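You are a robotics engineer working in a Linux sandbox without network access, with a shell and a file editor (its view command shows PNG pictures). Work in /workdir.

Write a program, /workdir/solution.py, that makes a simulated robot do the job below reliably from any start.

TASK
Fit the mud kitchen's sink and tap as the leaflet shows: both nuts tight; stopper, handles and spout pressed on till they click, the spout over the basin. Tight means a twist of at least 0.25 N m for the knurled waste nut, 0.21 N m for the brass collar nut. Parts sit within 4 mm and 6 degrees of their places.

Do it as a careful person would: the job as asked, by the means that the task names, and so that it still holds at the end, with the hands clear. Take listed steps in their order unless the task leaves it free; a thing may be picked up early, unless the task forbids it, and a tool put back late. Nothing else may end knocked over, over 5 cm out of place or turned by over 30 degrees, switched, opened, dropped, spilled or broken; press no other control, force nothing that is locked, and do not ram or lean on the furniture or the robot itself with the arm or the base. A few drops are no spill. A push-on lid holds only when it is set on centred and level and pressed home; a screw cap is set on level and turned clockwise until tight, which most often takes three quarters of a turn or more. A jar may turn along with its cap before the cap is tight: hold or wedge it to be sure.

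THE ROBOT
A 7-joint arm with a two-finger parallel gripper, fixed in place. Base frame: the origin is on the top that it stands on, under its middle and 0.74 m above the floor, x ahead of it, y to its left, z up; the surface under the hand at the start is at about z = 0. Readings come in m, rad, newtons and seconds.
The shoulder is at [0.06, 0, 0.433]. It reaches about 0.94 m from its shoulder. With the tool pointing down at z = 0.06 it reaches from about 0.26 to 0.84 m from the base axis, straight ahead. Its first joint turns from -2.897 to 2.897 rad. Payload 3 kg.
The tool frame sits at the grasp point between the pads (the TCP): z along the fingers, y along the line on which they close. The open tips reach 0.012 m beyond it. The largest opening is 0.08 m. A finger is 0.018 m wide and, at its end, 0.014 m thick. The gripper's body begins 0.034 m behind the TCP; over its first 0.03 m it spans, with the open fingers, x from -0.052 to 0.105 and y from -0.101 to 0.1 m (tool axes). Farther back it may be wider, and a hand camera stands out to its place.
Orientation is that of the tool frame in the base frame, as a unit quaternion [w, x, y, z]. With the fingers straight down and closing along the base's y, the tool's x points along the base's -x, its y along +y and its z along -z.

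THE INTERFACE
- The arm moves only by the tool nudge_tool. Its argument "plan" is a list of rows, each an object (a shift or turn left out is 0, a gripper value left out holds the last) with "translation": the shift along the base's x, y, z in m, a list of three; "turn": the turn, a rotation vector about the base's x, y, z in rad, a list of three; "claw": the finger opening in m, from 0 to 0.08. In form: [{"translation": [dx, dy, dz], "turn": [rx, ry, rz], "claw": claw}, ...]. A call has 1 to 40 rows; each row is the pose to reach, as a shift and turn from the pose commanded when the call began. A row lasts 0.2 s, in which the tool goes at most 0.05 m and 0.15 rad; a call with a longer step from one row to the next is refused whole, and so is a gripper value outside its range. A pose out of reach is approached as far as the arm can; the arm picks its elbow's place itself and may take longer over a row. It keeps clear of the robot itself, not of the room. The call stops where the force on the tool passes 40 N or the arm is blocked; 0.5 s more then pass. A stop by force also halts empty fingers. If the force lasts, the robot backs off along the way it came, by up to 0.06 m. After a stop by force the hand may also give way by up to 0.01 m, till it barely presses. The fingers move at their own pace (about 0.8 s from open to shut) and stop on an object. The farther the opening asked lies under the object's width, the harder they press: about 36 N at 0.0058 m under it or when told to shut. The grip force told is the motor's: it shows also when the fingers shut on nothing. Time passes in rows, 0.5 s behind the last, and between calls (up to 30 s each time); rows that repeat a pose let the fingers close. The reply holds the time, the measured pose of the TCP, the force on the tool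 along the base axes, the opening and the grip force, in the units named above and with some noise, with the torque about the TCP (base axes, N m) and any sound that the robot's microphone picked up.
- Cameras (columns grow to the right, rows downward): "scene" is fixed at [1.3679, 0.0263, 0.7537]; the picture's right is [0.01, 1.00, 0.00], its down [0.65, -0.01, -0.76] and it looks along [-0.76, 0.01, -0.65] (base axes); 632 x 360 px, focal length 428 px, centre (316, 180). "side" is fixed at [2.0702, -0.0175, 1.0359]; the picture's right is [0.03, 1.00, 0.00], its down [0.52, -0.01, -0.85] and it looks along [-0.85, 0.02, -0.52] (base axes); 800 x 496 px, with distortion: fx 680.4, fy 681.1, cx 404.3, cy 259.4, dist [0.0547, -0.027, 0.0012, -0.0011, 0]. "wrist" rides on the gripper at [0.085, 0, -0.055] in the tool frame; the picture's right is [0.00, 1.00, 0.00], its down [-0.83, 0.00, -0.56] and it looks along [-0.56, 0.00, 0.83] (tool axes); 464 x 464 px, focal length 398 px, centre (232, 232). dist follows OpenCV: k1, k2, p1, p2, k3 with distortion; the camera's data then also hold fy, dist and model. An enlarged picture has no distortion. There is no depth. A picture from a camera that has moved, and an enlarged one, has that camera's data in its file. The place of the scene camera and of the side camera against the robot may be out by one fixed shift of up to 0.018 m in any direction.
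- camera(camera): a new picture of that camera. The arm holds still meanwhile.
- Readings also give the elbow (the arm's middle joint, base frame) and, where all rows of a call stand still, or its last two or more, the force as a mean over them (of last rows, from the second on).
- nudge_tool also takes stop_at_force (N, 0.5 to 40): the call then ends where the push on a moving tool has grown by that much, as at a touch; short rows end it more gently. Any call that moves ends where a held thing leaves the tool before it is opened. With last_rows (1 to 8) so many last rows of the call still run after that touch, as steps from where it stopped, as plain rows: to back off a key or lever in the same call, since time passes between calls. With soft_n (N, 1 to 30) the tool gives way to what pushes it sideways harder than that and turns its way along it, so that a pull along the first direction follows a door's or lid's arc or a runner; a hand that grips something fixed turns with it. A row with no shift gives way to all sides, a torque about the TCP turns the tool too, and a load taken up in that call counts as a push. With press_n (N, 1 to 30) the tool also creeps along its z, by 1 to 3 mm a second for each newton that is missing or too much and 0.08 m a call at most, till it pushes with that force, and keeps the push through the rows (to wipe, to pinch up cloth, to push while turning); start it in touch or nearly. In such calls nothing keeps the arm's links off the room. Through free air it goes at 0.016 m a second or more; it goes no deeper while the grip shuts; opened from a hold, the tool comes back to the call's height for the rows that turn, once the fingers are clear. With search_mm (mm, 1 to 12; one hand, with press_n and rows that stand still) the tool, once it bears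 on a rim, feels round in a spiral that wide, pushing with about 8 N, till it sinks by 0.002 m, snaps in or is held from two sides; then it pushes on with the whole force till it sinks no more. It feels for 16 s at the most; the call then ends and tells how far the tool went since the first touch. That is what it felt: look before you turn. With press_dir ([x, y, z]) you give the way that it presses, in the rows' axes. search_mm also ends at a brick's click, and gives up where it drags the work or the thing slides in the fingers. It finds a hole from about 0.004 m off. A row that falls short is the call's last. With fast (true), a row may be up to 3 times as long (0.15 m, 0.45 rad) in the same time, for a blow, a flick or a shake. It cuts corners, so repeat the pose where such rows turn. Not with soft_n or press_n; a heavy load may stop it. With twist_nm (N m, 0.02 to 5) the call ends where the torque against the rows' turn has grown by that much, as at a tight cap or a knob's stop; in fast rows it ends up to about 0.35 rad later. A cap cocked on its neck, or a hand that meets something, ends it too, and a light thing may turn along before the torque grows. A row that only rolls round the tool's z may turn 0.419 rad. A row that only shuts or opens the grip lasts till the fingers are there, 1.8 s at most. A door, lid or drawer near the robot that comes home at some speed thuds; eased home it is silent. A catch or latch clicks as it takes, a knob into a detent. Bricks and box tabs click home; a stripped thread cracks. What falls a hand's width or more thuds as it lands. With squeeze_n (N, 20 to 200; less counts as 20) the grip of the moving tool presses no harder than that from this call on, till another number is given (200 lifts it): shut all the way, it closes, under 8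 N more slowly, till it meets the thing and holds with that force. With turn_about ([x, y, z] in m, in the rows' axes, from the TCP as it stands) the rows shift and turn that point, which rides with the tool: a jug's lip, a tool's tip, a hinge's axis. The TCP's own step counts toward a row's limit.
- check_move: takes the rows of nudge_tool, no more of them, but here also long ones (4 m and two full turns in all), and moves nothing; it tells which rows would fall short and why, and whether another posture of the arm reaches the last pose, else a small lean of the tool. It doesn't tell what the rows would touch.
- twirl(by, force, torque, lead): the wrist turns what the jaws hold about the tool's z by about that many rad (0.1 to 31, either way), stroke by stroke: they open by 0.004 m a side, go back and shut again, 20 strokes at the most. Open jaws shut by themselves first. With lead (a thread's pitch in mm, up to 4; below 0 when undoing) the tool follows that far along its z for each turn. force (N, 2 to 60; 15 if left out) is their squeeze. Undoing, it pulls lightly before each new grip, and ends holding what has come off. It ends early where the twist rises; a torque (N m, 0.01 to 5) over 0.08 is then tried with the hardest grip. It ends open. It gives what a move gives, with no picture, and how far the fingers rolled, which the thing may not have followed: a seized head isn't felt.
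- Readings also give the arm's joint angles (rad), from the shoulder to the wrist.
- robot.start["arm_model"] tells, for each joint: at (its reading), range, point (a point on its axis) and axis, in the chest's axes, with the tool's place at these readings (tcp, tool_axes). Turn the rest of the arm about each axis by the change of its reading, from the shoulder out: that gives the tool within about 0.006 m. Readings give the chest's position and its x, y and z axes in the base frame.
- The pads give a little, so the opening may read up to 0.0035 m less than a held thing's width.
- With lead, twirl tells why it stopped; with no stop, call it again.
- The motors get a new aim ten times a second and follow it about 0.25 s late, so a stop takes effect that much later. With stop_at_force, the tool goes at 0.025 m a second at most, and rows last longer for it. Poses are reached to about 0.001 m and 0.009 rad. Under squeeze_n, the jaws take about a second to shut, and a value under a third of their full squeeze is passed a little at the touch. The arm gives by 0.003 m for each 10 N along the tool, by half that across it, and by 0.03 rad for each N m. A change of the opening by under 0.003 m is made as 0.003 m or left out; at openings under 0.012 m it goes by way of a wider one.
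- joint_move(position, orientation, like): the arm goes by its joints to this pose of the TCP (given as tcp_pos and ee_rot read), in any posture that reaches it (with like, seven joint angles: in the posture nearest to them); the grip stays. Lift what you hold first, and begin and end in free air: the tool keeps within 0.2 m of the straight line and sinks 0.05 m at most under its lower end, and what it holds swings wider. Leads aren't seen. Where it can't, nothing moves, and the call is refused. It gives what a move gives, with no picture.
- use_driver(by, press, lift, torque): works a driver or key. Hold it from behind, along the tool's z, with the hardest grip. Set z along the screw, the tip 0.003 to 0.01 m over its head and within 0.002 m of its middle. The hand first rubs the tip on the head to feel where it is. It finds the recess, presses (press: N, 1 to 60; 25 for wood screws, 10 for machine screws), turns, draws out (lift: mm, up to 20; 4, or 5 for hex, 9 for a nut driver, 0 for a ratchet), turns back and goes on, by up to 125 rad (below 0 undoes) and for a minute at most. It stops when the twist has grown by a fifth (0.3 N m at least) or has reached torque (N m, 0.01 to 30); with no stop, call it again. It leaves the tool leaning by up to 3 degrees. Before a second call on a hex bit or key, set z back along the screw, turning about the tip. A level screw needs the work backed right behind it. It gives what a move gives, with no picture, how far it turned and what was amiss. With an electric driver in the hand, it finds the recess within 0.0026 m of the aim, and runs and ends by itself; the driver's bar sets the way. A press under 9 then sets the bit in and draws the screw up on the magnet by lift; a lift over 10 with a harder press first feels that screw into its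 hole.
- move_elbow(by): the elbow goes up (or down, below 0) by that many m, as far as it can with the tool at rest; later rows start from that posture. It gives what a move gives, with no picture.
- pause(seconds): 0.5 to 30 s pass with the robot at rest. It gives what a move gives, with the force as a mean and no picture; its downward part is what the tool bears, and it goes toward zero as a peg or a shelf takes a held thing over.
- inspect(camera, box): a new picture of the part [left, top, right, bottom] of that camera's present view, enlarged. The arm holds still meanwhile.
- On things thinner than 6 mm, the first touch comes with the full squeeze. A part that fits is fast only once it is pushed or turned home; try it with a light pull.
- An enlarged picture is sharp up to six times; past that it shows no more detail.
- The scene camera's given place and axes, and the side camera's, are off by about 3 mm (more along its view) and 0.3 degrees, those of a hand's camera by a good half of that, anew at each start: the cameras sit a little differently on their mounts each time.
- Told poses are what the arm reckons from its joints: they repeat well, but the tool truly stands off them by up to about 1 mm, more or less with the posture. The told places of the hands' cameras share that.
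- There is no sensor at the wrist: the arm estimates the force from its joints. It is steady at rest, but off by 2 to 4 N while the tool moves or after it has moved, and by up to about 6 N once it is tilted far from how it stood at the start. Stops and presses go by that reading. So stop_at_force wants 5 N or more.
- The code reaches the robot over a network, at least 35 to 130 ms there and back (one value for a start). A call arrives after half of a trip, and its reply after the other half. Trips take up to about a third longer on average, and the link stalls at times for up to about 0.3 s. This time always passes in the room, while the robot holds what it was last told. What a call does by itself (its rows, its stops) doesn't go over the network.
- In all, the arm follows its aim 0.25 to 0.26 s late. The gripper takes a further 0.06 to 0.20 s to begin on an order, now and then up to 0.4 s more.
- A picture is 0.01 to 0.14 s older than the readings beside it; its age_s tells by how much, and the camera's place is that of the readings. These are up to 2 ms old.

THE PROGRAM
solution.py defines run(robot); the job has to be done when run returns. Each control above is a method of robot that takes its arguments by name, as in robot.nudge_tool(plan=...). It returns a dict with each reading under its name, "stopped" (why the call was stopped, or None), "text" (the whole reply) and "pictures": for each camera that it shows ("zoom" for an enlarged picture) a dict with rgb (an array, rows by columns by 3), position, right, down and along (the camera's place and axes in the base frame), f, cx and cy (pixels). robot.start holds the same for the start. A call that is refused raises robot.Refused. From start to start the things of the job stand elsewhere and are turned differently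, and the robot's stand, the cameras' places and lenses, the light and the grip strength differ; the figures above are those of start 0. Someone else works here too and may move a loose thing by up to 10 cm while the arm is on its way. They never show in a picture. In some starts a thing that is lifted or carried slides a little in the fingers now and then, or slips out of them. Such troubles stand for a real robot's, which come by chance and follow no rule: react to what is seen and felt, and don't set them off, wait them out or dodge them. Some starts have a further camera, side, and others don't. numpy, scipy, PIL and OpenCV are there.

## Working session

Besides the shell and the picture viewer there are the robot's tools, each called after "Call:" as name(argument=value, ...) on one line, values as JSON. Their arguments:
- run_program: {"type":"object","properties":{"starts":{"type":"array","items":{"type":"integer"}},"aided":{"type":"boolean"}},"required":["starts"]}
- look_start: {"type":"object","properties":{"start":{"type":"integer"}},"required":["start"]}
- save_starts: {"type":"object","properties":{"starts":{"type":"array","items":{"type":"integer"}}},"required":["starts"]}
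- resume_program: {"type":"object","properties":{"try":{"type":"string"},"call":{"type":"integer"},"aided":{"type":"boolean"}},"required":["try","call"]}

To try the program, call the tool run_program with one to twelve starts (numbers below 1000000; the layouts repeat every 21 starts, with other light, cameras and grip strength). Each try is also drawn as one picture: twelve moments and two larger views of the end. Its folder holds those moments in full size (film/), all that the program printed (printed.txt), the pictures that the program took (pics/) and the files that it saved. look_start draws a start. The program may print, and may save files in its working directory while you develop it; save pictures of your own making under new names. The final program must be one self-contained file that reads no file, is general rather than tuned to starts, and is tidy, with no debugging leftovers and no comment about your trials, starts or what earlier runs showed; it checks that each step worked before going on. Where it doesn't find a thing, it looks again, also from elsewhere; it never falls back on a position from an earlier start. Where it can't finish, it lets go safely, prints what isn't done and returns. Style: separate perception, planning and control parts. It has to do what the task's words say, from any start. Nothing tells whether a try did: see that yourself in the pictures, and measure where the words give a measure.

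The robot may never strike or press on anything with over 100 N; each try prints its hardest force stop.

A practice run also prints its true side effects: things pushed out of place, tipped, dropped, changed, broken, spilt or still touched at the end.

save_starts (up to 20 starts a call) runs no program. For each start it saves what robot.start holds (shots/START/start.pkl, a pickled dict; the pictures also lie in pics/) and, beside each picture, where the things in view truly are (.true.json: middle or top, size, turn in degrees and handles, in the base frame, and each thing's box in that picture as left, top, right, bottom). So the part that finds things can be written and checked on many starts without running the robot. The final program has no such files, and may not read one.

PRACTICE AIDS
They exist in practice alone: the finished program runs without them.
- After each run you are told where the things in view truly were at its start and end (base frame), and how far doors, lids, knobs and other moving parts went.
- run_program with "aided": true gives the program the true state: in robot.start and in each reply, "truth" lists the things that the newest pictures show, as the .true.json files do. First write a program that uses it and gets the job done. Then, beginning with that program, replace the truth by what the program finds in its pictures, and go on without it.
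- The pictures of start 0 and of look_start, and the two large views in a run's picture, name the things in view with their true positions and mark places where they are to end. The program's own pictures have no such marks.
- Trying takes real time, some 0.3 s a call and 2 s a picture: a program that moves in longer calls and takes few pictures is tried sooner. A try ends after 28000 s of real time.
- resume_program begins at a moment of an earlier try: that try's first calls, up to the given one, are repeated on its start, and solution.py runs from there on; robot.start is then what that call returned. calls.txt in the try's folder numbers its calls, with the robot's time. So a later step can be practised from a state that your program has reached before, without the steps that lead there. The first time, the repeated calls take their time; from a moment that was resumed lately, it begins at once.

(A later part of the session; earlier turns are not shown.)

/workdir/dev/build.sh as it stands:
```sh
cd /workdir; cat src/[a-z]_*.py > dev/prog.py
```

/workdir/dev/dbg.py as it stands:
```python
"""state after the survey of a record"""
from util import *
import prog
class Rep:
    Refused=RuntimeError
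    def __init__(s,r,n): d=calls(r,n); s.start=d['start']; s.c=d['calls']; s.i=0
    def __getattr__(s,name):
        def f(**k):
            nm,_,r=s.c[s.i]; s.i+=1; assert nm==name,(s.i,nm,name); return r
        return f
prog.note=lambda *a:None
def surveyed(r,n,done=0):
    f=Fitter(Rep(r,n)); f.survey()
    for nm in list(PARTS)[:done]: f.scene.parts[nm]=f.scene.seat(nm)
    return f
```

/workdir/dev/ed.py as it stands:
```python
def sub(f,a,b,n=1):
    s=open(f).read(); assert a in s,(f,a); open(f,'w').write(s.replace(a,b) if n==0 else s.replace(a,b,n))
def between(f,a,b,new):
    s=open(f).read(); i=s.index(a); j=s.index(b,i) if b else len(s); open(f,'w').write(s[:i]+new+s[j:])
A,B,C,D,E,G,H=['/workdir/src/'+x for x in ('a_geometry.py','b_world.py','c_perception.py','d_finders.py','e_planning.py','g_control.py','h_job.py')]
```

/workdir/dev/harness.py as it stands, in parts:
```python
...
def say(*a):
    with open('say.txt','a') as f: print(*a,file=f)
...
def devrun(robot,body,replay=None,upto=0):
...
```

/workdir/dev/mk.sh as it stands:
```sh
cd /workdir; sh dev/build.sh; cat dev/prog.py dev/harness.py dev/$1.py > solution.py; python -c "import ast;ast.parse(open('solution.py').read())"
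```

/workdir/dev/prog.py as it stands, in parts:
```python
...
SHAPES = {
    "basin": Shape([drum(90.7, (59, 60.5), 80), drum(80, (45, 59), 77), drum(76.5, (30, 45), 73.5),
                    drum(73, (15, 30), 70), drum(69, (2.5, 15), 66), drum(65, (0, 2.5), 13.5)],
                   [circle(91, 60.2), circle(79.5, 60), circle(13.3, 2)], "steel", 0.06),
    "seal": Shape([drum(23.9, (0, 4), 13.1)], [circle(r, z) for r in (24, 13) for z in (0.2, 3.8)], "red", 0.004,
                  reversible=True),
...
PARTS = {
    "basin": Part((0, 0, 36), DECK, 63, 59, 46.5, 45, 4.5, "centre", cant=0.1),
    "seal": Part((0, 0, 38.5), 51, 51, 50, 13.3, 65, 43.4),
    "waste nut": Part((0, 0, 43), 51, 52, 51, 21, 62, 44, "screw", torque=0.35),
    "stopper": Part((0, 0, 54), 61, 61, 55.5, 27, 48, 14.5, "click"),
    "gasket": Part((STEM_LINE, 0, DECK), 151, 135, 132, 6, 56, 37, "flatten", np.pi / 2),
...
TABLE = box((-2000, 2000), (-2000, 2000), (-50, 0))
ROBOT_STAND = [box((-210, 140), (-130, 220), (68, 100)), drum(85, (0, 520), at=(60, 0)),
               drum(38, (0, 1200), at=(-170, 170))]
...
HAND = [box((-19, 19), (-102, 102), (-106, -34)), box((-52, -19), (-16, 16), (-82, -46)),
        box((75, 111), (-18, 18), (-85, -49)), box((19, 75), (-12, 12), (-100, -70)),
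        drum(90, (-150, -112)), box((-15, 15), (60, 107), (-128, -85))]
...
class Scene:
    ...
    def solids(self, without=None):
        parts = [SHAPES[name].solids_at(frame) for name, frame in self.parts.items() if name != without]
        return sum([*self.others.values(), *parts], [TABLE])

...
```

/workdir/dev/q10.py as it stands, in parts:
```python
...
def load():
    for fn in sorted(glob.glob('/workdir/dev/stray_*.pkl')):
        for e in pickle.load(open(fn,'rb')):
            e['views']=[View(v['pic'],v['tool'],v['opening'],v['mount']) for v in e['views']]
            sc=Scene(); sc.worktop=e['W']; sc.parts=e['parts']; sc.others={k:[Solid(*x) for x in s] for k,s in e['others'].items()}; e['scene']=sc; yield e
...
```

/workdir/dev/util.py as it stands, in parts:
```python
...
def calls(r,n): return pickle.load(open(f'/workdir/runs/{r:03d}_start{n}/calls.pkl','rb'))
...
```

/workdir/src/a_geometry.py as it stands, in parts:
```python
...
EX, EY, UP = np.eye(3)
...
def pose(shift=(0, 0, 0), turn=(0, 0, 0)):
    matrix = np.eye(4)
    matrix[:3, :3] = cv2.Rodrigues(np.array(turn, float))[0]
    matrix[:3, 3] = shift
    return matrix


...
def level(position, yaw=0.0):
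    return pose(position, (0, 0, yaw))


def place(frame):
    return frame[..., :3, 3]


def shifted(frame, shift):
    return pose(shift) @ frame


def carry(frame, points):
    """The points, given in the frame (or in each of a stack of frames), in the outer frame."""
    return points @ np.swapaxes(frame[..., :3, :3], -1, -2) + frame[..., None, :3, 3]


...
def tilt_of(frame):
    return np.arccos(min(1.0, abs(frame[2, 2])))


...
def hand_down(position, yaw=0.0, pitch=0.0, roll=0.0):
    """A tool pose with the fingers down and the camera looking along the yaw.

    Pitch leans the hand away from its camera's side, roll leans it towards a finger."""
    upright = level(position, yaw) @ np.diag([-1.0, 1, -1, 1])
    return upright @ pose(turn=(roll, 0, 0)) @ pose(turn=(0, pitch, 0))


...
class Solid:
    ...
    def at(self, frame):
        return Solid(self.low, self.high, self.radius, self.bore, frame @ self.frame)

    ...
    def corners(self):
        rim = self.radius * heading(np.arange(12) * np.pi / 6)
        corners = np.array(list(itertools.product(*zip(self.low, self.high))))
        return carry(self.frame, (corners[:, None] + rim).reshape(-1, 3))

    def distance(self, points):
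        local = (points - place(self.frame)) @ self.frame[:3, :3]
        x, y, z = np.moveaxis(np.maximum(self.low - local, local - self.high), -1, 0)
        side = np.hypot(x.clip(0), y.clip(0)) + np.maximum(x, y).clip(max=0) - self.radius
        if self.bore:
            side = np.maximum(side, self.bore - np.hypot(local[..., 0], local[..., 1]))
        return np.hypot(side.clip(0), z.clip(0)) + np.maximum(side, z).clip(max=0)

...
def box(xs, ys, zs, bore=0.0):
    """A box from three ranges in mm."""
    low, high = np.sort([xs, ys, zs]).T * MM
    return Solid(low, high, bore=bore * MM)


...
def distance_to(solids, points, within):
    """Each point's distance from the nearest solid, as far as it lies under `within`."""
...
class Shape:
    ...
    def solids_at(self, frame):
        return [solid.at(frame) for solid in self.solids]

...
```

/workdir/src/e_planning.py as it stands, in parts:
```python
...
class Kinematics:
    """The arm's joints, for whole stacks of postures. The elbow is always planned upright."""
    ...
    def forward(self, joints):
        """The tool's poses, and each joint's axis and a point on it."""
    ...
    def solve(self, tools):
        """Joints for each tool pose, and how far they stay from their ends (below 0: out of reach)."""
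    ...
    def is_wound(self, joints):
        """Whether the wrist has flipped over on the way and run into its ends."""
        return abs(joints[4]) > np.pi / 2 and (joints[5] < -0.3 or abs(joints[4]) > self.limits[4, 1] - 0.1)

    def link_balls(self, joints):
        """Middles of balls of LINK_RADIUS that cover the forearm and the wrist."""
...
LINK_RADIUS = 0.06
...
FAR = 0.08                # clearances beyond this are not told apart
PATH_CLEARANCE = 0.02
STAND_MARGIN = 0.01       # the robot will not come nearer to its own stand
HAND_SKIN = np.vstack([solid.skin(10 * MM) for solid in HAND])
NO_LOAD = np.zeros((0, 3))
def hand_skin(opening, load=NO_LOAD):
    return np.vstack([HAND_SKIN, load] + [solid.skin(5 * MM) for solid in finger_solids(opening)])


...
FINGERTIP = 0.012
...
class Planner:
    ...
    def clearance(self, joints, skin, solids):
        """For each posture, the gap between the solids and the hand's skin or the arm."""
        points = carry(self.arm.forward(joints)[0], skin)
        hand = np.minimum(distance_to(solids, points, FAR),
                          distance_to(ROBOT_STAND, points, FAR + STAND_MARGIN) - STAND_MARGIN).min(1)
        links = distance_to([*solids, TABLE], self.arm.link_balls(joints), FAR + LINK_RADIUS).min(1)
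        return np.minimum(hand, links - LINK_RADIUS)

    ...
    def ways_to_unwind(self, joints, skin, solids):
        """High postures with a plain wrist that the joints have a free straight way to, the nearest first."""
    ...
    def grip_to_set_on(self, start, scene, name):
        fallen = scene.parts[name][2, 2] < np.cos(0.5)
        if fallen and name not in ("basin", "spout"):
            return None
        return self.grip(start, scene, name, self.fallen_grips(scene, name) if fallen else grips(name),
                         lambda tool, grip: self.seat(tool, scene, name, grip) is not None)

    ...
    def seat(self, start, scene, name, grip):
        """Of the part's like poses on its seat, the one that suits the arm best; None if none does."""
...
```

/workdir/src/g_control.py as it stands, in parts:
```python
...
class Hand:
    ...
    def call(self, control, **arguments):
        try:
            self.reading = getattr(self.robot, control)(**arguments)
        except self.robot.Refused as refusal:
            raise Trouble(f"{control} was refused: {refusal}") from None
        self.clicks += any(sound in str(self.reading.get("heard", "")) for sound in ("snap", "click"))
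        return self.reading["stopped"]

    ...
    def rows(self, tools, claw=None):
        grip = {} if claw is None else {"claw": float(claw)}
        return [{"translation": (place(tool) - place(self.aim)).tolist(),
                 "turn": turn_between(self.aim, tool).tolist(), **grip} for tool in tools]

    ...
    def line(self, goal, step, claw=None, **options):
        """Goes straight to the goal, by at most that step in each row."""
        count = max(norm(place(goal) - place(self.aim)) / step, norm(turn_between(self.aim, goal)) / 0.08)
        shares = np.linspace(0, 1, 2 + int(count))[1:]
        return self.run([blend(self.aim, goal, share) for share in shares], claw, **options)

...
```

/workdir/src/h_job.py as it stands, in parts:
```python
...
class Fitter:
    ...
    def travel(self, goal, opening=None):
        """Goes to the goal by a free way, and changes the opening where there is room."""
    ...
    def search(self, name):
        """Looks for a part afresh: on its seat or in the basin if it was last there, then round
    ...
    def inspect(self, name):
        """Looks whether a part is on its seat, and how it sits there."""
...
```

```bash
cd /workdir; sh dev/mk.sh r1; cd dev; cat > q12.py <<'E'
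from dbg import *
import time
d=calls(43,1); f=surveyed(43,1,4); sc=f.scene
r=d['calls'][60][2]; j=np.array(r['joint angles']); print(f.planner.arm.is_wound(j)); t=time.time()
for tool,g in f.planner.ways_to_unwind(j,hand_skin(0.08),sc.solids()): print(place(tool),g)
print(time.time()-t)
for run,n in ((43,12),(42,8),(42,10),(43,1),(41,3),(41,7)):
    try: f=surveyed(run,n,4)
    except AssertionError as e: print(run,n,e); continue
    sc=f.scene
    for nm in list(PARTS)[4:]:
        if nm not in sc.parts: print(nm,'missing'); continue
        t=time.time(); g=f.planner.grip_to_set_on(f.hand.aim,sc,nm)
        print(n,nm,None if g is None else (np.round(place(g)*1e3),round(tilt_of(g),2),f.planner.arm.solve([sc.parts[nm]@g])[0][0]),'%.1f'%(time.time()-t))
        sc.parts[nm]=sc.seat(nm)
E
python q12.py
```

```text
True
[ 0.54 -0.26  0.32] [-0.5   0.15  0.    2.19 -0.    0.81  0.5 ]
[ 0.54 -0.26  0.32] [-0.5   0.15  0.    2.19 -0.    0.81  1.25]
[ 0.46 -0.21  0.32] [-0.5  -0.12  0.    2.53 -0.    0.73  0.5 ]
[ 0.46 -0.21  0.32] [-0.5  -0.12  0.    2.53 -0.    0.73  1.25]
[ 0.54 -0.26  0.42] [-0.5   0.02  0.    2.08 -0.    1.05  0.5 ]
[ 0.54 -0.26  0.32] [-0.5   0.15  0.    2.19  0.    0.81 -0.25]
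[ 0.54 -0.26  0.42] [-0.5   0.02  0.    2.08 -0.    1.05  1.25]
[ 0.46 -0.21  0.32] [-0.5  -0.12  0.    2.53  0.    0.73 -0.25]
[ 0.46 -0.21  0.42] [-0.5  -0.28  0.    2.41 -0.    1.02  0.5 ]
[ 0.46 -0.21  0.42] [-0.5  -0.28  0.    2.41 -0.    1.02  1.25]
[ 0.54 -0.26  0.42] [-0.5   0.02  0.    2.08  0.    1.05 -0.25]
[ 0.46 -0.21  0.42] [-0.5  -0.28  0.    2.41  0.    1.01 -0.25]
[ 0.54 -0.26  0.32] [-0.5   0.15  0.    2.19  0.    0.81 -1.  ]
[ 0.46 -0.21  0.32] [-0.5  -0.12  0.    2.53  0.    0.73 -1.  ]
[ 0.54 -0.26  0.42] [-0.5   0.02  0.    2.08  0.    1.05 -1.  ]
[ 0.46 -0.21  0.42] [-0.5  -0.28  0.    2.41  0.    1.02 -1.  ]
[ 0.54 -0.26  0.32] [-0.5   0.15  0.    2.19  0.    0.81 -1.75]
[ 0.46 -0.21  0.32] [-0.5  -0.12  0.    2.53  0.    0.73 -1.75]
[ 0.54 -0.26  0.42] [-0.5   0.02  0.    2.08  0.    1.05 -1.75]
[ 0.46 -0.21  0.42] [-0.5  -0.28  0.    2.4   0.    1.02 -1.75]
[ 0.54 -0.26  0.32] [-0.5   0.15  0.    2.19  0.    0.81 -2.5 ]
[ 0.46 -0.21  0.32] [-0.5  -0.12  0.    2.53  0.    0.73 -2.5 ]
[ 0.54 -0.26  0.42] [-0.5   0.02  0.    2.07  0.    1.05 -2.5 ]
[ 0.46 -0.21  0.42] [-0.5  -0.28  0.    2.4   0.    1.02 -2.5 ]
[ 0.54 -0.26  0.32] [-0.5   0.15  0.    2.19  0.    0.81 -3.25]
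[ 0.46 -0.21  0.32] [-0.5  -0.12  0.    2.53  0.    0.74 -3.25]
[ 0.54 -0.26  0.42] [-0.5   0.02  0.    2.07  0.    1.05 -3.25]
[ 0.46 -0.21  0.42] [-0.5  -0.28  0.    2.4   0.    1.02 -3.25]
1.6656997203826904
12 gasket None 2.8
12 bridge (array([ 0.,  0., 23.]), np.float64(0.0), array([ 1.48,  0.71,  0.  ,  2.53, -0.  , -0.1 ,  1.4 ])) 0.1
12 collar nut (array([ 0.,  0., 14.]), np.float64(0.0), array([1.33, 0.89, 0.  , 1.96, 0.  , 0.28, 0.81])) 0.3
12 red handle (array([ 0.,  0., 20.]), np.float64(0.0), array([1.24, 0.78, 0.  , 2.24, 0.  , 0.12, 1.04])) 0.0
12 blue handle (array([ 0.,  0., 20.]), np.float64(0.0), array([ 1.67,  0.8 ,  0.  ,  2.18, -0.  ,  0.16,  0.1 ])) 0.0
12 spout (array([ 48.,   0., 108.]), np.float64(0.6), array([1.6 , 0.31, 0.  , 2.71, 0.13, 0.72, 1.54])) 0.1
8 gasket (array([62.,  0.,  9.]), np.float64(0.4), array([ 1.27,  0.64,  0.  ,  2.51,  1.27,  0.4 , -0.  ])) 0.7
8 bridge (array([ 0.,  0., 23.]), np.float64(0.0), array([ 1.52,  0.7 ,  0.  ,  2.53, -0.  , -0.1 ,  1.54])) 0.1
8 collar nut (array([ 0.,  0., 14.]), np.float64(0.0), array([ 1.21,  0.75,  0.  ,  2.45, -0.  , -0.06,  1.21])) 0.2
8 red handle (array([ 0.,  0., 20.]), np.float64(0.0), array([1.37, 0.78, 0.  , 2.24, 0.  , 0.12, 1.07])) 0.0
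8 blue handle (array([ 0.,  0., 20.]), np.float64(0.0), array([1.68, 0.79, 0.  , 2.23, 0.  , 0.12, 0.26])) 0.0
8 spout (array([ 48.,   0., 108.]), np.float64(0.6), array([1.6 , 0.33, 0.  , 2.67, 0.05, 0.74, 1.53])) 0.1
10 gasket (array([0., 0., 9.]), np.float64(0.4), array([ 0.92,  0.61,  0.  ,  2.69,  0.39,  0.25, -0.15])) 0.4
10 bridge (array([ 0.,  0., 23.]), np.float64(0.0), array([ 1.36,  0.71,  0.  ,  2.52, -0.  , -0.08,  1.08])) 0.1
10 collar nut (array([ 0.,  0., 14.]), np.float64(0.0), array([1.29, 0.9 , 0.  , 1.95, 0.  , 0.29, 1.02])) 0.2
10 red handle (array([ 0.,  0., 20.]), np.float64(0.0), array([1.41, 0.82, 0.  , 2.14, 0.  , 0.19, 1.23])) 0.0
10 blue handle (array([ 0.,  0., 20.]), np.float64(0.0), array([1.68, 0.74, 0.  , 2.4 , 0.  , 0.  , 1.12])) 0.1
10 spout (array([ 48.,   0., 108.]), np.float64(0.6), array([0.69, 0.27, 0.  , 2.83, 0.02, 0.67, 0.  ])) 0.1
1 gasket (array([-50.,   0.,   8.]), np.float64(0.2), array([-0.28,  0.64,  0.  ,  2.65,  2.24,  0.26, -0.61])) 0.4
1 bridge (array([-30.,   0.,  23.]), np.float64(0.0), array([-0.32,  0.7 ,  0.  ,  2.55,  0.  , -0.11,  1.2 ])) 0.1
1 collar nut (array([ 0.,  0., 14.]), np.float64(0.0), array([-0.24,  0.83,  0.  ,  2.15, -0.  ,  0.16,  1.07])) 0.2
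1 red handle (array([ 0.,  0., 20.]), np.float64(0.0), array([-0.17,  0.74,  0.  ,  2.38, -0.  ,  0.02,  0.67])) 0.0
1 blue handle (array([ 0.,  0., 20.]), np.float64(0.0), array([ 0.14,  0.72,  0.  ,  2.5 ,  0.  , -0.08,  0.32])) 0.1
1 spout (array([ 48.,   0., 108.]), np.float64(0.8), array([-0.04,  0.34,  0.  ,  2.75,  0.33,  0.85,  1.55])) 0.0
3 gasket (array([-50.,   0.,   6.]), np.float64(0.0), array([ 0.39,  0.7 ,  0.  ,  2.79,  0.  , -0.34,  1.08])) 0.1
3 bridge (array([ 0.,  0., 23.]), np.float64(0.0), array([ 0.49,  0.7 ,  0.  ,  2.55,  0.  , -0.11,  1.17])) 0.1
3 collar nut (array([ 0.,  0., 17.]), np.float64(0.6), array([ 0.46,  0.84,  0.  ,  2.03, -1.04,  0.7 , -0.41])) 2.4
3 red handle (array([ 0.,  0., 20.]), np.float64(0.0), array([ 0.56,  0.76,  0.  ,  2.31, -0.  ,  0.07,  1.21])) 0.1
3 blue handle (array([ 0.,  0., 20.]), np.float64(0.0), array([ 0.79,  0.77,  0.  ,  2.29, -0.01,  0.08,  0.4 ])) 0.1
3 spout (array([ 48.,   0., 108.]), np.float64(0.8), array([ 0.74,  0.37,  0.  ,  2.68, -0.11,  0.89,  1.52])) 0.1
7 gasket (array([-50.,   0.,   6.]), np.float64(0.0), array([ 0.52,  0.71,  0.  ,  2.83,  0.  , -0.4 ,  1.31])) 0.2
7 bridge (array([ 0.,  0., 23.]), np.float64(0.0), array([ 0.78,  0.7 ,  0.  ,  2.62, -0.  , -0.18, -1.29])) 0.1
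7 collar nut (array([ 0.,  0., 14.]), np.float64(0.0), array([ 0.69,  0.78,  0.  ,  2.32, -0.01,  0.05,  1.48])) 0.2
7 red handle (array([ 0.,  0., 20.]), np.float64(0.0), array([ 0.82,  0.75,  0.  ,  2.36, -0.  ,  0.03,  1.17])) 0.0
7 blue handle (array([ 0.,  0., 20.]), np.float64(0.0), array([1.09, 0.74, 0.  , 2.39, 0.01, 0.01, 0.71])) 0.0
7 spout (array([ 48.,   0., 108.]), np.float64(0.8), array([0.85, 0.37, 0.  , 2.67, 0.1 , 0.9 , 1.54])) 0.1
```

```bash
cd /workdir/dev; cat > e7.py <<'E'
"""probe the robot's own-body limit with check_move"""
def body(tap):
    f=Fitter(tap); h=f.hand; rg=np.random.default_rng(0); out=[]
    f.travel(hand_down((0.25,0.33,0.34),0.0),0.056)
    skin=hand_skin(0.056)
    for k in range(70):
        yaw=rg.choice([0,np.pi])+rg.uniform(-0.35,0.8)*(1 if k%2 else 0.3); lean=rg.choice([0,0.2,0.4,0.6,0.8])*rg.choice([-1,1])
        for _ in range(200):
            p=np.array([rg.uniform(0.03,0.27),rg.uniform(0.15,0.34),0.026]); T=hand_down(p,yaw,lean)
            d=distance_to(ROBOT_STAND,carry(T,skin),0.05).min(); j,sl=f.planner.arm.solve([T,T@pose(-0.08*UP)])
            if -0.008<d<0.012 and sl.min()>0.05: break
        else: continue
        tools=[shifted(T@pose(-0.09*UP),0.1*UP)]+[T@pose(-b*UP) for b in np.arange(0.09,-0.001,-0.003)]
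        try: r=tap.check_move(plan=h.rows(tools))
        except Exception as e: say('refused',e); continue
        out.append((tools,r['text']))
        if k<4: say(r['text'])
    _pk.dump(out,open('probe.pkl','wb'))
def run(robot): devrun(robot,body)
E
sh mk.sh e7
```

```text
(no output)
```

Call:
run_program(starts=[12])

```text
start 12: the program ran to its end; ended at 10 s after 72 calls; force stops 0; side effects: none; picture: runs/044_start12/film.png
truly, at the start (base frame, m): small steel basin middle [0.767, 0.463, 0.031], turned 166.0 degrees; red waste seal middle [0.661, 0.203, 0.018], turned 179.0 degrees; black tap gasket middle [0.096, 0.305, 0.023], turned 176.0 degrees; chrome tap bridge middle [0.095, 0.399, 0.01], turned -175.0 degrees; knurled waste nut middle [0.794, 0.271, 0.009], turned 157.0 degrees; black sink stopper middle [0.802, 0.164, 0.015], turned -173.0 degrees; brass collar nut middle [0.196, 0.556, 0.007], turned -150.0 degrees; red tap handle middle [0.22, 0.472, 0.013], turned 146.0 degrees; blue tap handle middle [0.011, 0.513, 0.013], turned -134.0 degrees; swan neck spout middle [0.034, 0.26, 0.069], turned 86.0 degrees; leaflet middle [0.415, 0.017, 0.133], turned -174.0 degrees; ribbed seal rest middle [0.661, 0.203, 0.008], turned 179.0 degrees
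truly, at the end (base frame, m): small steel basin middle [0.767, 0.463, 0.031], turned 166.0 degrees; red waste seal middle [0.661, 0.203, 0.018], turned 179.0 degrees; black tap gasket middle [0.096, 0.305, 0.023], turned 176.0 degrees; chrome tap bridge middle [0.095, 0.399, 0.01], turned -175.0 degrees; knurled waste nut middle [0.794, 0.271, 0.009], turned 157.0 degrees; black sink stopper middle [0.802, 0.164, 0.015], turned -173.0 degrees; brass collar nut middle [0.196, 0.556, 0.007], turned -150.0 degrees; red tap handle middle [0.22, 0.472, 0.013], turned 146.0 degrees; blue tap handle middle [0.011, 0.513, 0.013], turned -134.0 degrees; swan neck spout middle [0.034, 0.26, 0.069], turned 86.0 degrees; tap parts board middle [0.075, 0.285, 0.015], turned 176.0 degrees; leaflet middle [0.415, 0.017, 0.133], turned -174.0 degrees
```

```bash
cd /workdir/dev; head -30 ../runs/044_start12/say.txt | cut -c1-600; python - <<'E'
from util import *
import re
out=pickle.load(open('/workdir/runs/044_start12/probe.pkl','rb'))
for t,x in out[:8]: print(x[:300].replace('\n',' | '))
E
```

```text
   1 nudge 16  t4 [249.3 330.5 339.7] F [1.6, 0.8, 0.0] w 0.056 q3 0.58 q5 0.32
   2 joint 0  t6 [249.9 330.4 340. ] F [-0.6, 1.1, 0.5] w 0.056 q3 0.04 q5 0.02
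would fall short: row 31, 32 (row 31: the arm would meet the robot's body; short by 0.006 m and 0.0 rad; no clear posture reaches the last pose from here; it does with the tool turned by [-0.157, 0.192, 0.105] rad about the base axes)
would fall short: row 1, 2, 3, 4, 5, 6, 7, 8, 9, 10, 11, 12, 13, 14, 15, 16, 17, 18, 19, 20, 21, 22, 23, 24, 25, 26, 27, 28, 29, 30, 31, 32 (row 1: joint 4, 7 at its end (1 is at the shoulder); short by 0.03 m and 0.07 rad; no clear posture reaches the last pose from here; it does with the tool turned by [-0.192, 0.157, -0.07] rad about the base axes)
would fall short: row 1, 2, 3, 4, 5, 6, 7, 8, 9, 10, 11, 12, 13, 14, 15, 16, 17, 18, 19, 20, 21, 22, 23, 24, 25, 26, 27, 28, 29, 30, 31, 32 (row 1: the arm would meet the robot's body; short by 0.083 m and 1.379 rad; no clear posture reaches the last pose from here; it does with the tool turned by [-0.14, -0.227, -0.035] rad about the base axes)
would fall short: row 1, 2, 3, 4, 5, 6, 7, 8, 9, 10, 11, 12, 13, 14, 15, 16, 17, 18, 19, 20, 21, 22, 23, 24, 25, 26, 27, 28, 29, 30, 31, 32 (row 1: the arm would meet the robot's body; short by 0.067 m and 0.942 rad; no clear posture reaches the last pose from here; it does with the tool turned by [0.0, 0.244, -0.07] rad about the base axes)
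real time 30
would fall short: row 31, 32 (row 31: the arm would meet the robot's body; short by 0.006 m and 0.0 rad; no clear posture reaches the last pose from here; it does with the tool turned by [-0.157, 0.192, 0.105] rad about the base axes)
would fall short: row 1, 2, 3, 4, 5, 6, 7, 8, 9, 10, 11, 12, 13, 14, 15, 16, 17, 18, 19, 20, 21, 22, 23, 24, 25, 26, 27, 28, 29, 30, 31, 32 (row 1: joint 4, 7 at its end (1 is at the shoulder); short by 0.03 m and 0.07 rad; no clear posture reaches the last pose from here; it does with the tool turn
would fall short: row 1, 2, 3, 4, 5, 6, 7, 8, 9, 10, 11, 12, 13, 14, 15, 16, 17, 18, 19, 20, 21, 22, 23, 24, 25, 26, 27, 28, 29, 30, 31, 32 (row 1: the arm would meet the robot's body; short by 0.083 m and 1.379 rad; no clear posture reaches the last pose from here; it does with the tool turned by [
would fall short: row 1, 2, 3, 4, 5, 6, 7, 8, 9, 10, 11, 12, 13, 14, 15, 16, 17, 18, 19, 20, 21, 22, 23, 24, 25, 26, 27, 28, 29, 30, 31, 32 (row 1: the arm would meet the robot's body; short by 0.067 m and 0.942 rad; no clear posture reaches the last pose from here; it does with the tool turned by [
would fall short: row 1, 2, 3, 4, 5, 6, 7, 8, 9, 10, 11, 12, 13, 14, 15, 16, 17, 18, 19, 20, 21, 22, 23, 24, 25, 26, 27, 28, 29, 30, 31, 32 (row 1: the arm would meet the robot's body; short by 0.106 m and 1.71 rad; another posture of the arm reaches the last pose)
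every row is in reach
every row is in reach
would fall short: row 1, 2, 3, 4, 5, 6, 7, 8, 9, 10, 11, 12, 13, 14, 15, 16, 17, 18, 19, 20, 21, 22, 23, 24, 25, 26, 27, 28, 29, 30, 31, 32 (row 1: the arm would meet the robot's body; short by 0.003 m and 0.017 rad; another posture of the arm reaches the last pose)
```

```bash
cd /workdir/dev; python - <<'E'
from util import *
import re
out=pickle.load(open('/workdir/runs/044_start12/probe.pkl','rb')); K=Kinematics(calls(44,12)['start'])
skin=hand_skin(0.056)
for tools,x in out:
    m=re.search(r'\(row (\d+): ([^;]*); short by ([\d.]+)',x)
    if m and int(m[1])==1: continue
    i=int(m[1])-1 if m else len(tools)-1; T=tools[i]
    if m: T=T@pose(-float(m[3])*UP)
    P=carry(T,skin); ds=[s.distance(P) for s in ROBOT_STAND]; k=int(np.argmin([d.min() for d in ds])); p=ds[k].argmin()
    j=K.solve([T])[0]; lb=distance_to(ROBOT_STAND,K.link_balls(j),0.2).min()-LINK_RADIUS
    print('OK  ' if not m else m[2][-8:],i,'d %.1f'%(ds[k].min()*1e3),'solid',k,'hand pt',np.round(skin[p]*1e3),'world',np.round(P[p]*1e3),'links %.0f'%(lb*1e3),j[0])
E
```

```text
t's body 30 d 7.9 solid 0 hand pt [-52.  16. -46.] world [148. 191. 101.] links 82 [ 0.98  0.61  0.    2.68  1.2   0.53 -3.39]
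OK   31 d -5.5 solid 0 hand pt [  19. -102.  -61.] world [106. 215.  87.] links 73 [ 1.48  0.69  0.    2.75 -0.   -0.3   1.12]
OK   31 d 6.8 solid 0 hand pt [  19. -102.  -70.] world [ 60. 227.  96.] links 75 [ 1.52  0.69  0.    2.72 -0.   -0.27  1.51]
t's body 23 d 2.0 solid 0 hand pt [102.  18. -49.] world [139. 187. 102.] links 61 [ 0.96  0.58  0.    2.86 -0.   -0.31  0.24]
OK   31 d 11.4 solid 0 hand pt [  57.  -69. -112.] world [143. 229. 107.] links 58 [ 1.12  0.66  0.    2.45 -2.27  0.38 -3.21]
OK   31 d 9.8 solid 0 hand pt [ -19. -102.  -70.] world [ 85. 230.  96.] links 75 [ 1.53  0.69  0.    2.71 -0.   -0.26  1.61]
t's body 1 d 63.8 solid 0 hand pt [ 10. -42.  12.] world [159. 257. 148.] links -15 [ 1.22  0.08  0.    2.85 -1.44  0.37 -3.7 ]
t's body 27 d -2.1 solid 0 hand pt [111.   9. -49.] world [138. 214.  90.] links 89 [ 1.03  0.63  0.    2.76 -0.   -0.25  0.32]
OK   31 d 6.5 solid 0 hand pt [-19. 102. -70.] world [147. 219.  96.] links 74 [ 1.25  0.69  0.    2.7   0.   -0.25 -1.89]
OK   31 d 0.6 solid 0 hand pt [  19. -102.  -43.] world [134. 221.  72.] links 88 [ 1.3   0.66  0.    2.48  1.12  0.6  -0.01]
OK   31 d 3.2 solid 0 hand pt [ 19. 102. -79.] world [119. 223. 100.] links 80 [ 1.59  0.66  0.    2.49  1.75  0.2  -3.2 ]
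t's body 24 d 1.4 solid 0 hand pt [-19. 102. -34.] world [141. 136.  86.] links 90 [ 0.97  0.56  0.    2.68  1.44  0.58 -3.31]
OK   31 d 4.1 solid 0 hand pt [  19. -102.  -43.] world [144. 214.  72.] links 81 [ 1.47  0.66  0.    2.52  1.49  0.19 -0.18]
t's body 8 d 5.1 solid 0 hand pt [ 10. -28.  12.] world [144. 223.  87.] links 76 [1.24 0.34 0.   2.8  0.89 0.4  0.01]
OK   31 d 0.2 solid 0 hand pt [111. -18. -85.] world [ 70. 220.  87.] links 52 [ 1.13  0.67  0.    2.44 -2.49  0.18 -3.21]
OK   31 d 3.9 solid 0 hand pt [ 19. 102. -79.] world [110. 224. 100.] links 81 [ 1.65  0.66  0.    2.5   1.75  0.2  -3.22]
OK   31 d -6.2 solid 0 hand pt [  5. 107. -85.] world [103. 214.  89.] links 57 [ 1.49  0.7   0.    2.49 -1.58  0.8   0.07]
OK   31 d 0.3 solid 0 hand pt [ 75. -18. -49.] world [108. 198. 100.] links 56 [ 1.22  0.63  0.    2.67  1.41  0.35 -0.39]
OK   31 d 1.8 solid 0 hand pt [111. -18. -67.] world [102. 222.  93.] links 64 [ 1.06  0.7   0.    2.79 -0.   -0.35  0.85]
OK   31 d 6.0 solid 0 hand pt [ 15. 107. -85.] world [-29. 226.  96.] links 36 [ 1.9   0.72  0.    2.42 -1.13  0.8  -0.01]
OK   31 d -3.8 solid 0 hand pt [ 19. 102. -79.] world [ 97. 216.  91.] links 66 [ 1.57  0.64  0.    2.52  1.73  0.4  -3.21]
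OK   31 d 7.4 solid 0 hand pt [  77.  -47. -112.] world [144. 226.  99.] links 51 [ 0.99  0.65  0.    2.47 -2.3   0.39 -3.17]
t's body 1 d 43.2 solid 0 hand pt [111. -18. -49.] world [ 38. 205. 143.] links -26 [ 1.39  0.02  0.    2.94 -2.04  0.5  -3.43]
t's body 10 d 6.9 solid 0 hand pt [-10.  42.  12.] world [147. 199.  78.] links 91 [ 1.01  0.42  0.    2.73  1.11  0.59 -3.16]
houlder) 6 d 6.5 solid 0 hand pt [111. -18. -49.] world [118. 227. 101.] links 77 [ 1.03  0.39  0.    2.64 -2.35  0.31 -3.36]
t's body 25 d 8.7 solid 0 hand pt [ 19. -73. -52.] world [148. 222.  97.] links 77 [ 1.12  0.58  0.    2.53 -2.15  0.19 -3.25]
t's body 17 d 2.6 solid 0 hand pt [ 19. -92. -34.] world [139. 212. 103.] links 77 [ 1.22  0.49  0.    2.59 -2.11  0.17 -3.37]
OK   31 d 11.2 solid 0 hand pt [  19. -102.  -34.] world [121. 230.  63.] links 89 [ 1.72  0.65  0.    2.56  1.33  0.17 -0.34]
t's body 18 d -4.9 solid 0 hand pt [  19. -102.  -34.] world [135. 214.  93.] links 101 [1.12 0.61 0.   2.49 1.08 0.82 0.05]
t's body 21 d -3.5 solid 0 hand pt [   9. -102.  -34.] world [136. 213.  96.] links 103 [1.48 0.52 0.   2.62 1.41 0.2  0.01]
t's body 22 d 4.5 solid 0 hand pt [ 19. -63. -34.] world [144. 222.  90.] links 88 [ 1.2   0.56  0.    2.6   1.06  0.59 -0.02]
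OK   31 d 7.8 solid 0 hand pt [111.  18. -49.] world [147. 223.  96.] links 99 [ 1.16  0.65  0.    2.6   0.71  0.11 -0.35]
t's body 29 d 4.5 solid 0 hand pt [ 19. -53. -34.] world [144. 215.  70.] links 74 [ 1.09  0.68  0.    2.52  0.98  0.77 -0.07]
OK   31 d 3.1 solid 0 hand pt [-19. 102. -43.] world [143. 164.  70.] links 82 [ 0.93  0.7   0.    2.54  1.35  0.77 -3.28]
```

```bash
cd /workdir/dev; python - <<'E'
from ed import *
sub(E,'''STAND_MARGIN = 0.01       # the robot will not come nearer to its own stand
''','')
sub(E,'''        points = carry(self.arm.forward(joints)[0], skin)
        hand = np.minimum(distance_to(solids, points, FAR),
                          distance_to(ROBOT_STAND, points, FAR + STAND_MARGIN) - STAND_MARGIN).min(1)
''','''        hand = distance_to([*solids, *ROBOT_STAND], carry(self.arm.forward(joints)[0], skin), FAR).min(1)
''')
sub(B,'box((-210, 140), (-130, 220), (68, 100))','box((-210, 149), (-130, 221), (66, 103))')
E
sh build.sh; cat > q13.py <<'E'
from dbg import *
import time,sys
rg=np.random.default_rng(1); tot={}
for run,n in ((43,12),(42,8),(42,10),(43,1),(41,3),(41,7)):
    f=surveyed(run,n,4); sc=f.scene; P0=dict(sc.parts); B0=sc.others['board']; c=place(P0['gasket'])*(1,1,0); line=[]
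    for k in range(int(sys.argv[1])):
        for _ in range(100):
            D=np.eye(4) if k==0 else level(c+np.r_[rg.uniform(-.02,.02,2),0],rg.uniform(-.25,.25))@pose(-c)
            sc.parts=dict(P0); sc.parts['gasket']=D@P0['gasket']; sc.parts['spout']=D@P0['spout']; sc.others['board']=[s.at(D) for s in B0]
            pts=np.vstack([carry(sc.parts['spout'],SHAPES['spout'].skin())]+[s.skin(.01) for s in sc.others['board']])
            oth=[s for nm,fr in sc.parts.items() if nm not in('gasket','spout') for s in SHAPES[nm].solids_at(fr)]+sc.others['worktop']+sc.others['leaflet']+ROBOT_STAND
            if k==0 or distance_to(oth,pts,.02).min()>0.008: break
        g=f.planner.grip_to_set_on(f.hand.aim,sc,'gasket')
        s='G none' if g is None else 'G %3.0f/%2.0f l%.1f r%.2f q5 %4.1f'%(g[0,3]*1e3,g[2,3]*1e3,tilt_of(g),abs(g[2,1]),f.planner.arm.solve([sc.parts['gasket']@g])[0][0][4])
        for nm in list(PARTS)[4:9]: sc.parts[nm]=sc.seat(nm)
        g=f.planner.grip_to_set_on(f.hand.aim,sc,'spout')
        s+=' S none' if g is None else ' S %2.0f t%.1f q5 %4.1f'%(g[0,3]*1e3,tilt_of(g),f.planner.arm.solve([sc.parts['spout']@g])[0][0][4])
        line.append(s)
    print(n,' | '.join(line),flush=True)
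E
timeout 550 python q13.py 10
```

```text
12 G none S 48 t0.6 q5  0.1 | G -62/ 9 l0.4 r0.00 q5  1.4 S 48 t0.6 q5  0.1 | G -62/ 9 l0.4 r0.00 q5  1.3 S 48 t0.6 q5  0.1 | G none S 48 t0.6 q5  0.2 | G none S 48 t0.6 q5  0.2 | G none S 48 t0.6 q5  0.2 | G -62/16 l0.6 r0.00 q5  1.1 S 48 t0.6 q5  0.1 | G -62/ 9 l0.4 r0.00 q5  1.2 S 48 t0.6 q5 -0.0 | G -62/ 6 l0.0 r0.00 q5 -0.0 S 48 t0.6 q5  0.1 | G -62/ 9 l0.4 r0.00 q5  1.4 S 48 t0.6 q5  0.1
8 G  62/ 9 l0.4 r0.00 q5  1.3 S 48 t0.6 q5  0.1 | G  50/ 6 l0.0 r0.00 q5 -0.0 S 48 t0.6 q5 -0.1 | G none S 48 t0.4 q5  0.2 | G  50/ 6 l0.0 r0.00 q5 -0.0 S 48 t0.6 q5 -0.0 | G  62/ 6 l0.0 r0.00 q5 -0.0 S 48 t0.6 q5 -0.1 | G  50/ 6 l0.0 r0.00 q5 -0.0 S 48 t0.6 q5 -0.1 | G  50/13 l0.0 r0.00 q5 -0.0 S 48 t0.4 q5  0.0 | G  50/ 6 l0.0 r0.00 q5 -0.0 S 48 t0.6 q5 -0.1 | G  62/ 9 l0.4 r0.00 q5  1.2 S 48 t0.6 q5 -0.1 | G  62/ 6 l0.0 r0.00 q5 -0.0 S 48 t0.4 q5  0.1
10 G   0/ 9 l0.4 r0.00 q5  0.4 S 48 t0.6 q5  0.0 | G  50/ 6 l0.0 r0.00 q5 -0.0 S 48 t0.6 q5 -0.1 | G  50/ 6 l0.0 r0.00 q5 -0.0 S 48 t0.6 q5 -0.1 | G   0/ 9 l0.4 r0.00 q5  0.4 S 48 t0.6 q5 -0.0 | G  50/ 6 l0.0 r0.00 q5 -0.0 S 48 t0.6 q5 -0.0 | G  50/ 6 l0.0 r0.00 q5 -0.0 S 48 t0.6 q5 -0.1 | G   0/ 9 l0.4 r0.00 q5  0.2 S 48 t0.6 q5 -0.1 | G   0/ 9 l0.4 r0.00 q5  0.5 S 48 t0.6 q5  0.1 | G  50/ 6 l0.0 r0.00 q5 -0.0 S 48 t0.7 q5 -0.2 | G  50/ 6 l0.0 r0.00 q5  0.0 S 48 t0.6 q5 -0.2
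1 G -50/ 8 l0.2 r0.00 q5  2.2 S 48 t0.8 q5  0.3 | G -50/ 8 l0.2 r0.00 q5  2.3 S 48 t0.8 q5  0.4 | G -50/ 8 l0.2 r0.00 q5  2.3 S 48 t0.8 q5  0.4 | G -50/ 8 l0.2 r0.00 q5  2.3 S 48 t0.8 q5  0.3 | G -50/ 8 l0.2 r0.00 q5  2.2 S 48 t0.8 q5  0.3 | G -50/ 8 l0.2 r0.00 q5  2.0 S 48 t0.8 q5  0.2 | G -50/ 8 l0.2 r0.00 q5  2.3 S 48 t0.8 q5  0.3 | G -50/ 8 l0.2 r0.00 q5  2.2 S 48 t0.8 q5  0.3 | G -50/ 8 l0.2 r0.00 q5  2.2 S 48 t0.8 q5  0.3 | G -50/ 8 l0.2 r0.00 q5 -2.3 S 48 t0.8 q5  0.4
3 G -50/ 6 l0.0 r0.00 q5  0.0 S 48 t0.8 q5 -0.1 | G -50/ 6 l0.0 r0.00 q5  0.0 S 48 t0.6 q5  0.2 | G -62/ 6 l0.0 r0.00 q5  0.0 S 48 t0.8 q5 -0.2 | G -62/ 6 l0.0 r0.00 q5  0.0 S 48 t0.8 q5  0.1 | G -62/ 6 l0.0 r0.00 q5  0.0 S 48 t0.8 q5 -0.2 | G -62/ 6 l0.0 r0.00 q5  0.0 S 48 t0.8 q5 -0.2 | G -62/ 6 l0.0 r0.00 q5  0.0 S 48 t0.8 q5 -0.3 | G -50/ 6 l0.0 r0.00 q5  0.0 S 48 t0.8 q5 -0.2 | G -62/ 6 l0.0 r0.00 q5  0.0 S 48 t0.8 q5 -0.1 | G -50/ 6 l0.0 r0.00 q5  0.0 S 48 t0.8 q5 -0.1
7 G -50/ 6 l0.0 r0.00 q5  0.0 S 48 t0.8 q5  0.1 | G -62/ 6 l0.0 r0.00 q5  0.0 S 48 t0.6 q5  0.3 | G -50/ 6 l0.0 r0.00 q5  0.0 S 48 t0.6 q5  0.2 | G -50/ 6 l0.0 r0.00 q5  0.0 S 48 t0.6 q5  0.3 | G -50/ 6 l0.0 r0.00 q5  0.0 S 48 t0.8 q5  0.0 | G -62/ 6 l0.0 r0.00 q5  0.0 S 48 t0.6 q5  0.2 | G -50/11 l0.2 r0.00 q5 -2.1 S 48 t0.6 q5  0.3 | G -50/ 6 l0.0 r0.00 q5  0.0 S 48 t0.6 q5  0.2 | G -50/ 6 l0.0 r0.00 q5  0.0 S 48 t0.6 q5  0.2 | G -50/ 6 l0.0 r0.00 q5  0.0 S 48 t0.6 q5  0.2
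```

```bash
cd /workdir/dev; cat > q14.py <<'E'
from dbg import *
import time,sys,prog
def mk(shifts,leans,rolls):
    def g(name):
        if name!='gasket': return G0(name)
        h=0.006
        return [(3*abs(l)+10*abs(s)+300*r+8*abs(ro), hand_down((s,0,h+r+FINGERTIP*(np.cos(l)-1)+0.0095*abs(np.sin(l))),y,l,ro)) for y in (0,np.pi) for s in shifts for l in leans for r in (0,0.0035,0.007) for ro in rolls]
    return g
G0=prog.grips
S7=(0,.05,-.05,.06,-.06,.07,-.07); L17=np.arange(-.8,.81,.1)
for run,n in ((43,12),(42,8),(43,1)):
  f=surveyed(run,n,4); sc=f.scene; P0=dict(sc.parts); B0=sc.others['board']; c=place(P0['gasket'])*(1,1,0)
  for label,gf in (('fine',mk(S7,L17,(0,))),('roll',mk(S7,L17,(0,.15,-.15)))):
    prog.grips=gf; line=[]; rg=np.random.default_rng(1); t=time.time()
    for k in range(int(sys.argv[1]) if n!=1 else 3):
        for _ in range(100):
            D=np.eye(4) if k==0 else level(c+np.r_[rg.uniform(-.02,.02,2),0],rg.uniform(-.25,.25))@pose(-c)
            sc.parts=dict(P0); sc.parts['gasket']=D@P0['gasket']; sc.parts['spout']=D@P0['spout']; sc.others['board']=[s.at(D) for s in B0]
            pts=np.vstack([carry(sc.parts['spout'],SHAPES['spout'].skin())]+[s.skin(.01) for s in sc.others['board']])
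            oth=[s for nm,fr in sc.parts.items() if nm not in('gasket','spout') for s in SHAPES[nm].solids_at(fr)]+sc.others['worktop']+sc.others['leaflet']+ROBOT_STAND
            if k==0 or distance_to(oth,pts,.02).min()>0.008: break
        g=f.planner.grip_to_set_on(f.hand.aim,sc,'gasket')
        line.append('none' if g is None else '%3.0f/%2.0f l%.1f r%.2f q5 %4.1f'%(g[0,3]*1e3,g[2,3]*1e3,tilt_of(g),abs(g[2,1]),f.planner.arm.solve([sc.parts['gasket']@g])[0][0][4]))
    print(n,label,' | '.join(line),'%.0fs'%(time.time()-t),flush=True)
E
timeout 570 python q14.py 14
```

```text
12 fine -70/ 9 l0.4 r0.00 q5  1.4 | -70/ 6 l0.0 r0.00 q5 -0.0 | -70/ 6 l0.0 r0.00 q5 -0.0 | none | none | none | -70/ 9 l0.4 r0.00 q5  1.3 | -70/ 6 l0.0 r0.00 q5 -0.0 | -70/ 6 l0.0 r0.00 q5 -0.0 | -70/ 8 l0.3 r0.00 q5  1.5 | -60/ 6 l0.0 r0.00 q5 -0.0 | none | -70/ 9 l0.4 r0.00 q5  1.2 | -70/ 6 l0.0 r0.00 q5 -0.0 38s
12 roll -70/ 9 l0.4 r0.00 q5  1.4 | -70/ 6 l0.0 r0.00 q5 -0.0 | -70/ 6 l0.0 r0.00 q5 -0.0 | none | none | -70/ 9 l0.4 r0.15 q5  1.1 | -70/ 9 l0.4 r0.00 q5  1.3 | -70/ 6 l0.0 r0.00 q5 -0.0 | -70/ 6 l0.0 r0.00 q5 -0.0 | -70/ 8 l0.3 r0.00 q5  1.5 | -60/ 6 l0.0 r0.00 q5 -0.0 | none | -70/ 9 l0.4 r0.00 q5  1.2 | -70/ 6 l0.0 r0.00 q5 -0.0 84s
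8 fine  70/ 6 l0.0 r0.00 q5 -0.0 |  60/ 6 l0.0 r0.00 q5 -0.0 |  60/ 6 l0.0 r0.00 q5 -0.0 |  50/ 6 l0.0 r0.00 q5 -0.0 |  50/ 6 l0.0 r0.00 q5 -0.0 |  70/ 8 l0.3 r0.00 q5  1.5 |  70/ 6 l0.0 r0.00 q5 -0.0 |  50/ 6 l0.0 r0.00 q5 -0.0 |  50/ 6 l0.0 r0.00 q5 -0.0 |  70/ 6 l0.0 r0.00 q5 -0.0 |  50/ 6 l0.0 r0.00 q5 -0.0 | none |  50/ 6 l0.0 r0.00 q5 -0.0 |  60/ 6 l0.0 r0.00 q5 -0.0 14s
8 roll  70/ 6 l0.0 r0.00 q5 -0.0 |  60/ 6 l0.0 r0.00 q5 -0.0 |  60/ 6 l0.0 r0.00 q5 -0.0 |  50/ 6 l0.0 r0.00 q5 -0.0 |  50/ 6 l0.0 r0.00 q5 -0.0 |  70/ 8 l0.3 r0.00 q5  1.5 |  70/ 6 l0.0 r0.00 q5 -0.0 |  50/ 6 l0.0 r0.00 q5 -0.0 |  50/ 6 l0.0 r0.00 q5 -0.0 |  70/ 6 l0.0 r0.00 q5 -0.0 |  50/ 6 l0.0 r0.00 q5 -0.0 |  70/ 6 l0.2 r0.15 q5 -1.0 |  50/ 6 l0.0 r0.00 q5 -0.0 |  60/ 6 l0.0 r0.00 q5 -0.0 17s
1 fine -50/ 8 l0.2 r0.00 q5  2.2 | -50/ 8 l0.2 r0.00 q5  2.4 | -50/ 8 l0.2 r0.00 q5  2.2 4s
1 roll -50/ 8 l0.2 r0.00 q5  2.2 | -50/ 8 l0.2 r0.00 q5  2.4 | -50/ 8 l0.2 r0.00 q5  2.2 7s
```

```bash
cd /workdir/dev; cat > e8.py <<'E'
"""pictures of the hand from all sides"""
def body(tap):
    f=Fitter(tap); h=f.hand; out=[]
    for yaw in (0,np.pi/2,np.pi,-np.pi/2):
        f.travel(hand_down((0.68,0.03,0.36),yaw),0.056); h.call('pause',seconds=0.5)
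        v=tap.start['pictures']['scene']; P=np.array([0.68,0.03,0.47])-v['position']; R=np.c_[v['right'],v['down'],v['along']]; q=P@R; u=np.array([v['cx'],v['cy']])+v['f']*q[:2]/q[2]
        r=tap.inspect(camera='scene',box=[int(u[0]-110),max(0,int(u[1]-100)),int(u[0]+110),int(u[1]+100)]); out.append((h.tool,r['pictures']['zoom']))
    _pk.dump(out,open('hand.pkl','wb'))
def run(robot): devrun(robot,body)
E
sh mk.sh e8
```

```text
(no output)
```

Call:
run_program(starts=[12])

```text
start 12: the program ran to its end; ended at 25 s after 15 calls; force stops 0; side effects: none; picture: runs/045_start12/film.png
truly, at the start (base frame, m): small steel basin middle [0.767, 0.463, 0.031], turned 166.0 degrees; red waste seal middle [0.661, 0.203, 0.018], turned 179.0 degrees; black tap gasket middle [0.096, 0.305, 0.023], turned 176.0 degrees; chrome tap bridge middle [0.095, 0.399, 0.01], turned -175.0 degrees; knurled waste nut middle [0.794, 0.271, 0.009], turned 157.0 degrees; black sink stopper middle [0.802, 0.164, 0.015], turned -173.0 degrees; brass collar nut middle [0.196, 0.556, 0.007], turned -150.0 degrees; red tap handle middle [0.22, 0.472, 0.013], turned 146.0 degrees; blue tap handle middle [0.011, 0.513, 0.013], turned -134.0 degrees; swan neck spout middle [0.034, 0.26, 0.069], turned 86.0 degrees; leaflet middle [0.415, 0.017, 0.133], turned -174.0 degrees; ribbed seal rest middle [0.661, 0.203, 0.008], turned 179.0 degrees
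truly, at the end (base frame, m): small steel basin middle [0.767, 0.463, 0.031], turned 166.0 degrees; red waste seal middle [0.661, 0.203, 0.018], turned 179.0 degrees; black tap gasket middle [0.096, 0.305, 0.023], turned 176.0 degrees; chrome tap bridge middle [0.095, 0.399, 0.01], turned -175.0 degrees; knurled waste nut middle [0.794, 0.271, 0.009], turned 157.0 degrees; black sink stopper middle [0.802, 0.164, 0.015], turned -173.0 degrees; brass collar nut middle [0.196, 0.556, 0.007], turned -150.0 degrees; red tap handle middle [0.22, 0.472, 0.013], turned 146.0 degrees; blue tap handle middle [0.011, 0.513, 0.013], turned -134.0 degrees; swan neck spout middle [0.034, 0.26, 0.069], turned 86.0 degrees; leaflet middle [0.415, 0.017, 0.133], turned -174.0 degrees; ribbed seal rest middle [0.661, 0.203, 0.008], turned 179.0 degrees
```

```bash
cd /workdir/dev; python - <<'E'
from util import *
out=pickle.load(open('/workdir/runs/045_start12/hand.pkl','rb')); ims=[]
for T,p in out:
    im=p['rgb'].copy(); R=np.c_[p['right'],p['down'],p['along']]
    for s in HAND:
        q=(carry(T,s.corners())-p['position'])@R; u=np.array([p['cx'],p['cy']])+p['f']*q[:,:2]/q[:,2:]
        cv2.polylines(im,[cv2.convexHull(u.astype(np.int32))],True,(255,0,0),1,cv2.LINE_AA)
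    ims.append(cv2.resize(im,(640,int(640*im.shape[0]/im.shape[1]))))
H=min(i.shape[0] for i in ims); ims=[i[:H] for i in ims]
cv2.imwrite('/workdir/v.png',np.vstack([np.hstack(ims[:2]),np.hstack(ims[2:])])[...,::-1])
E
```

```text
(no output)
```

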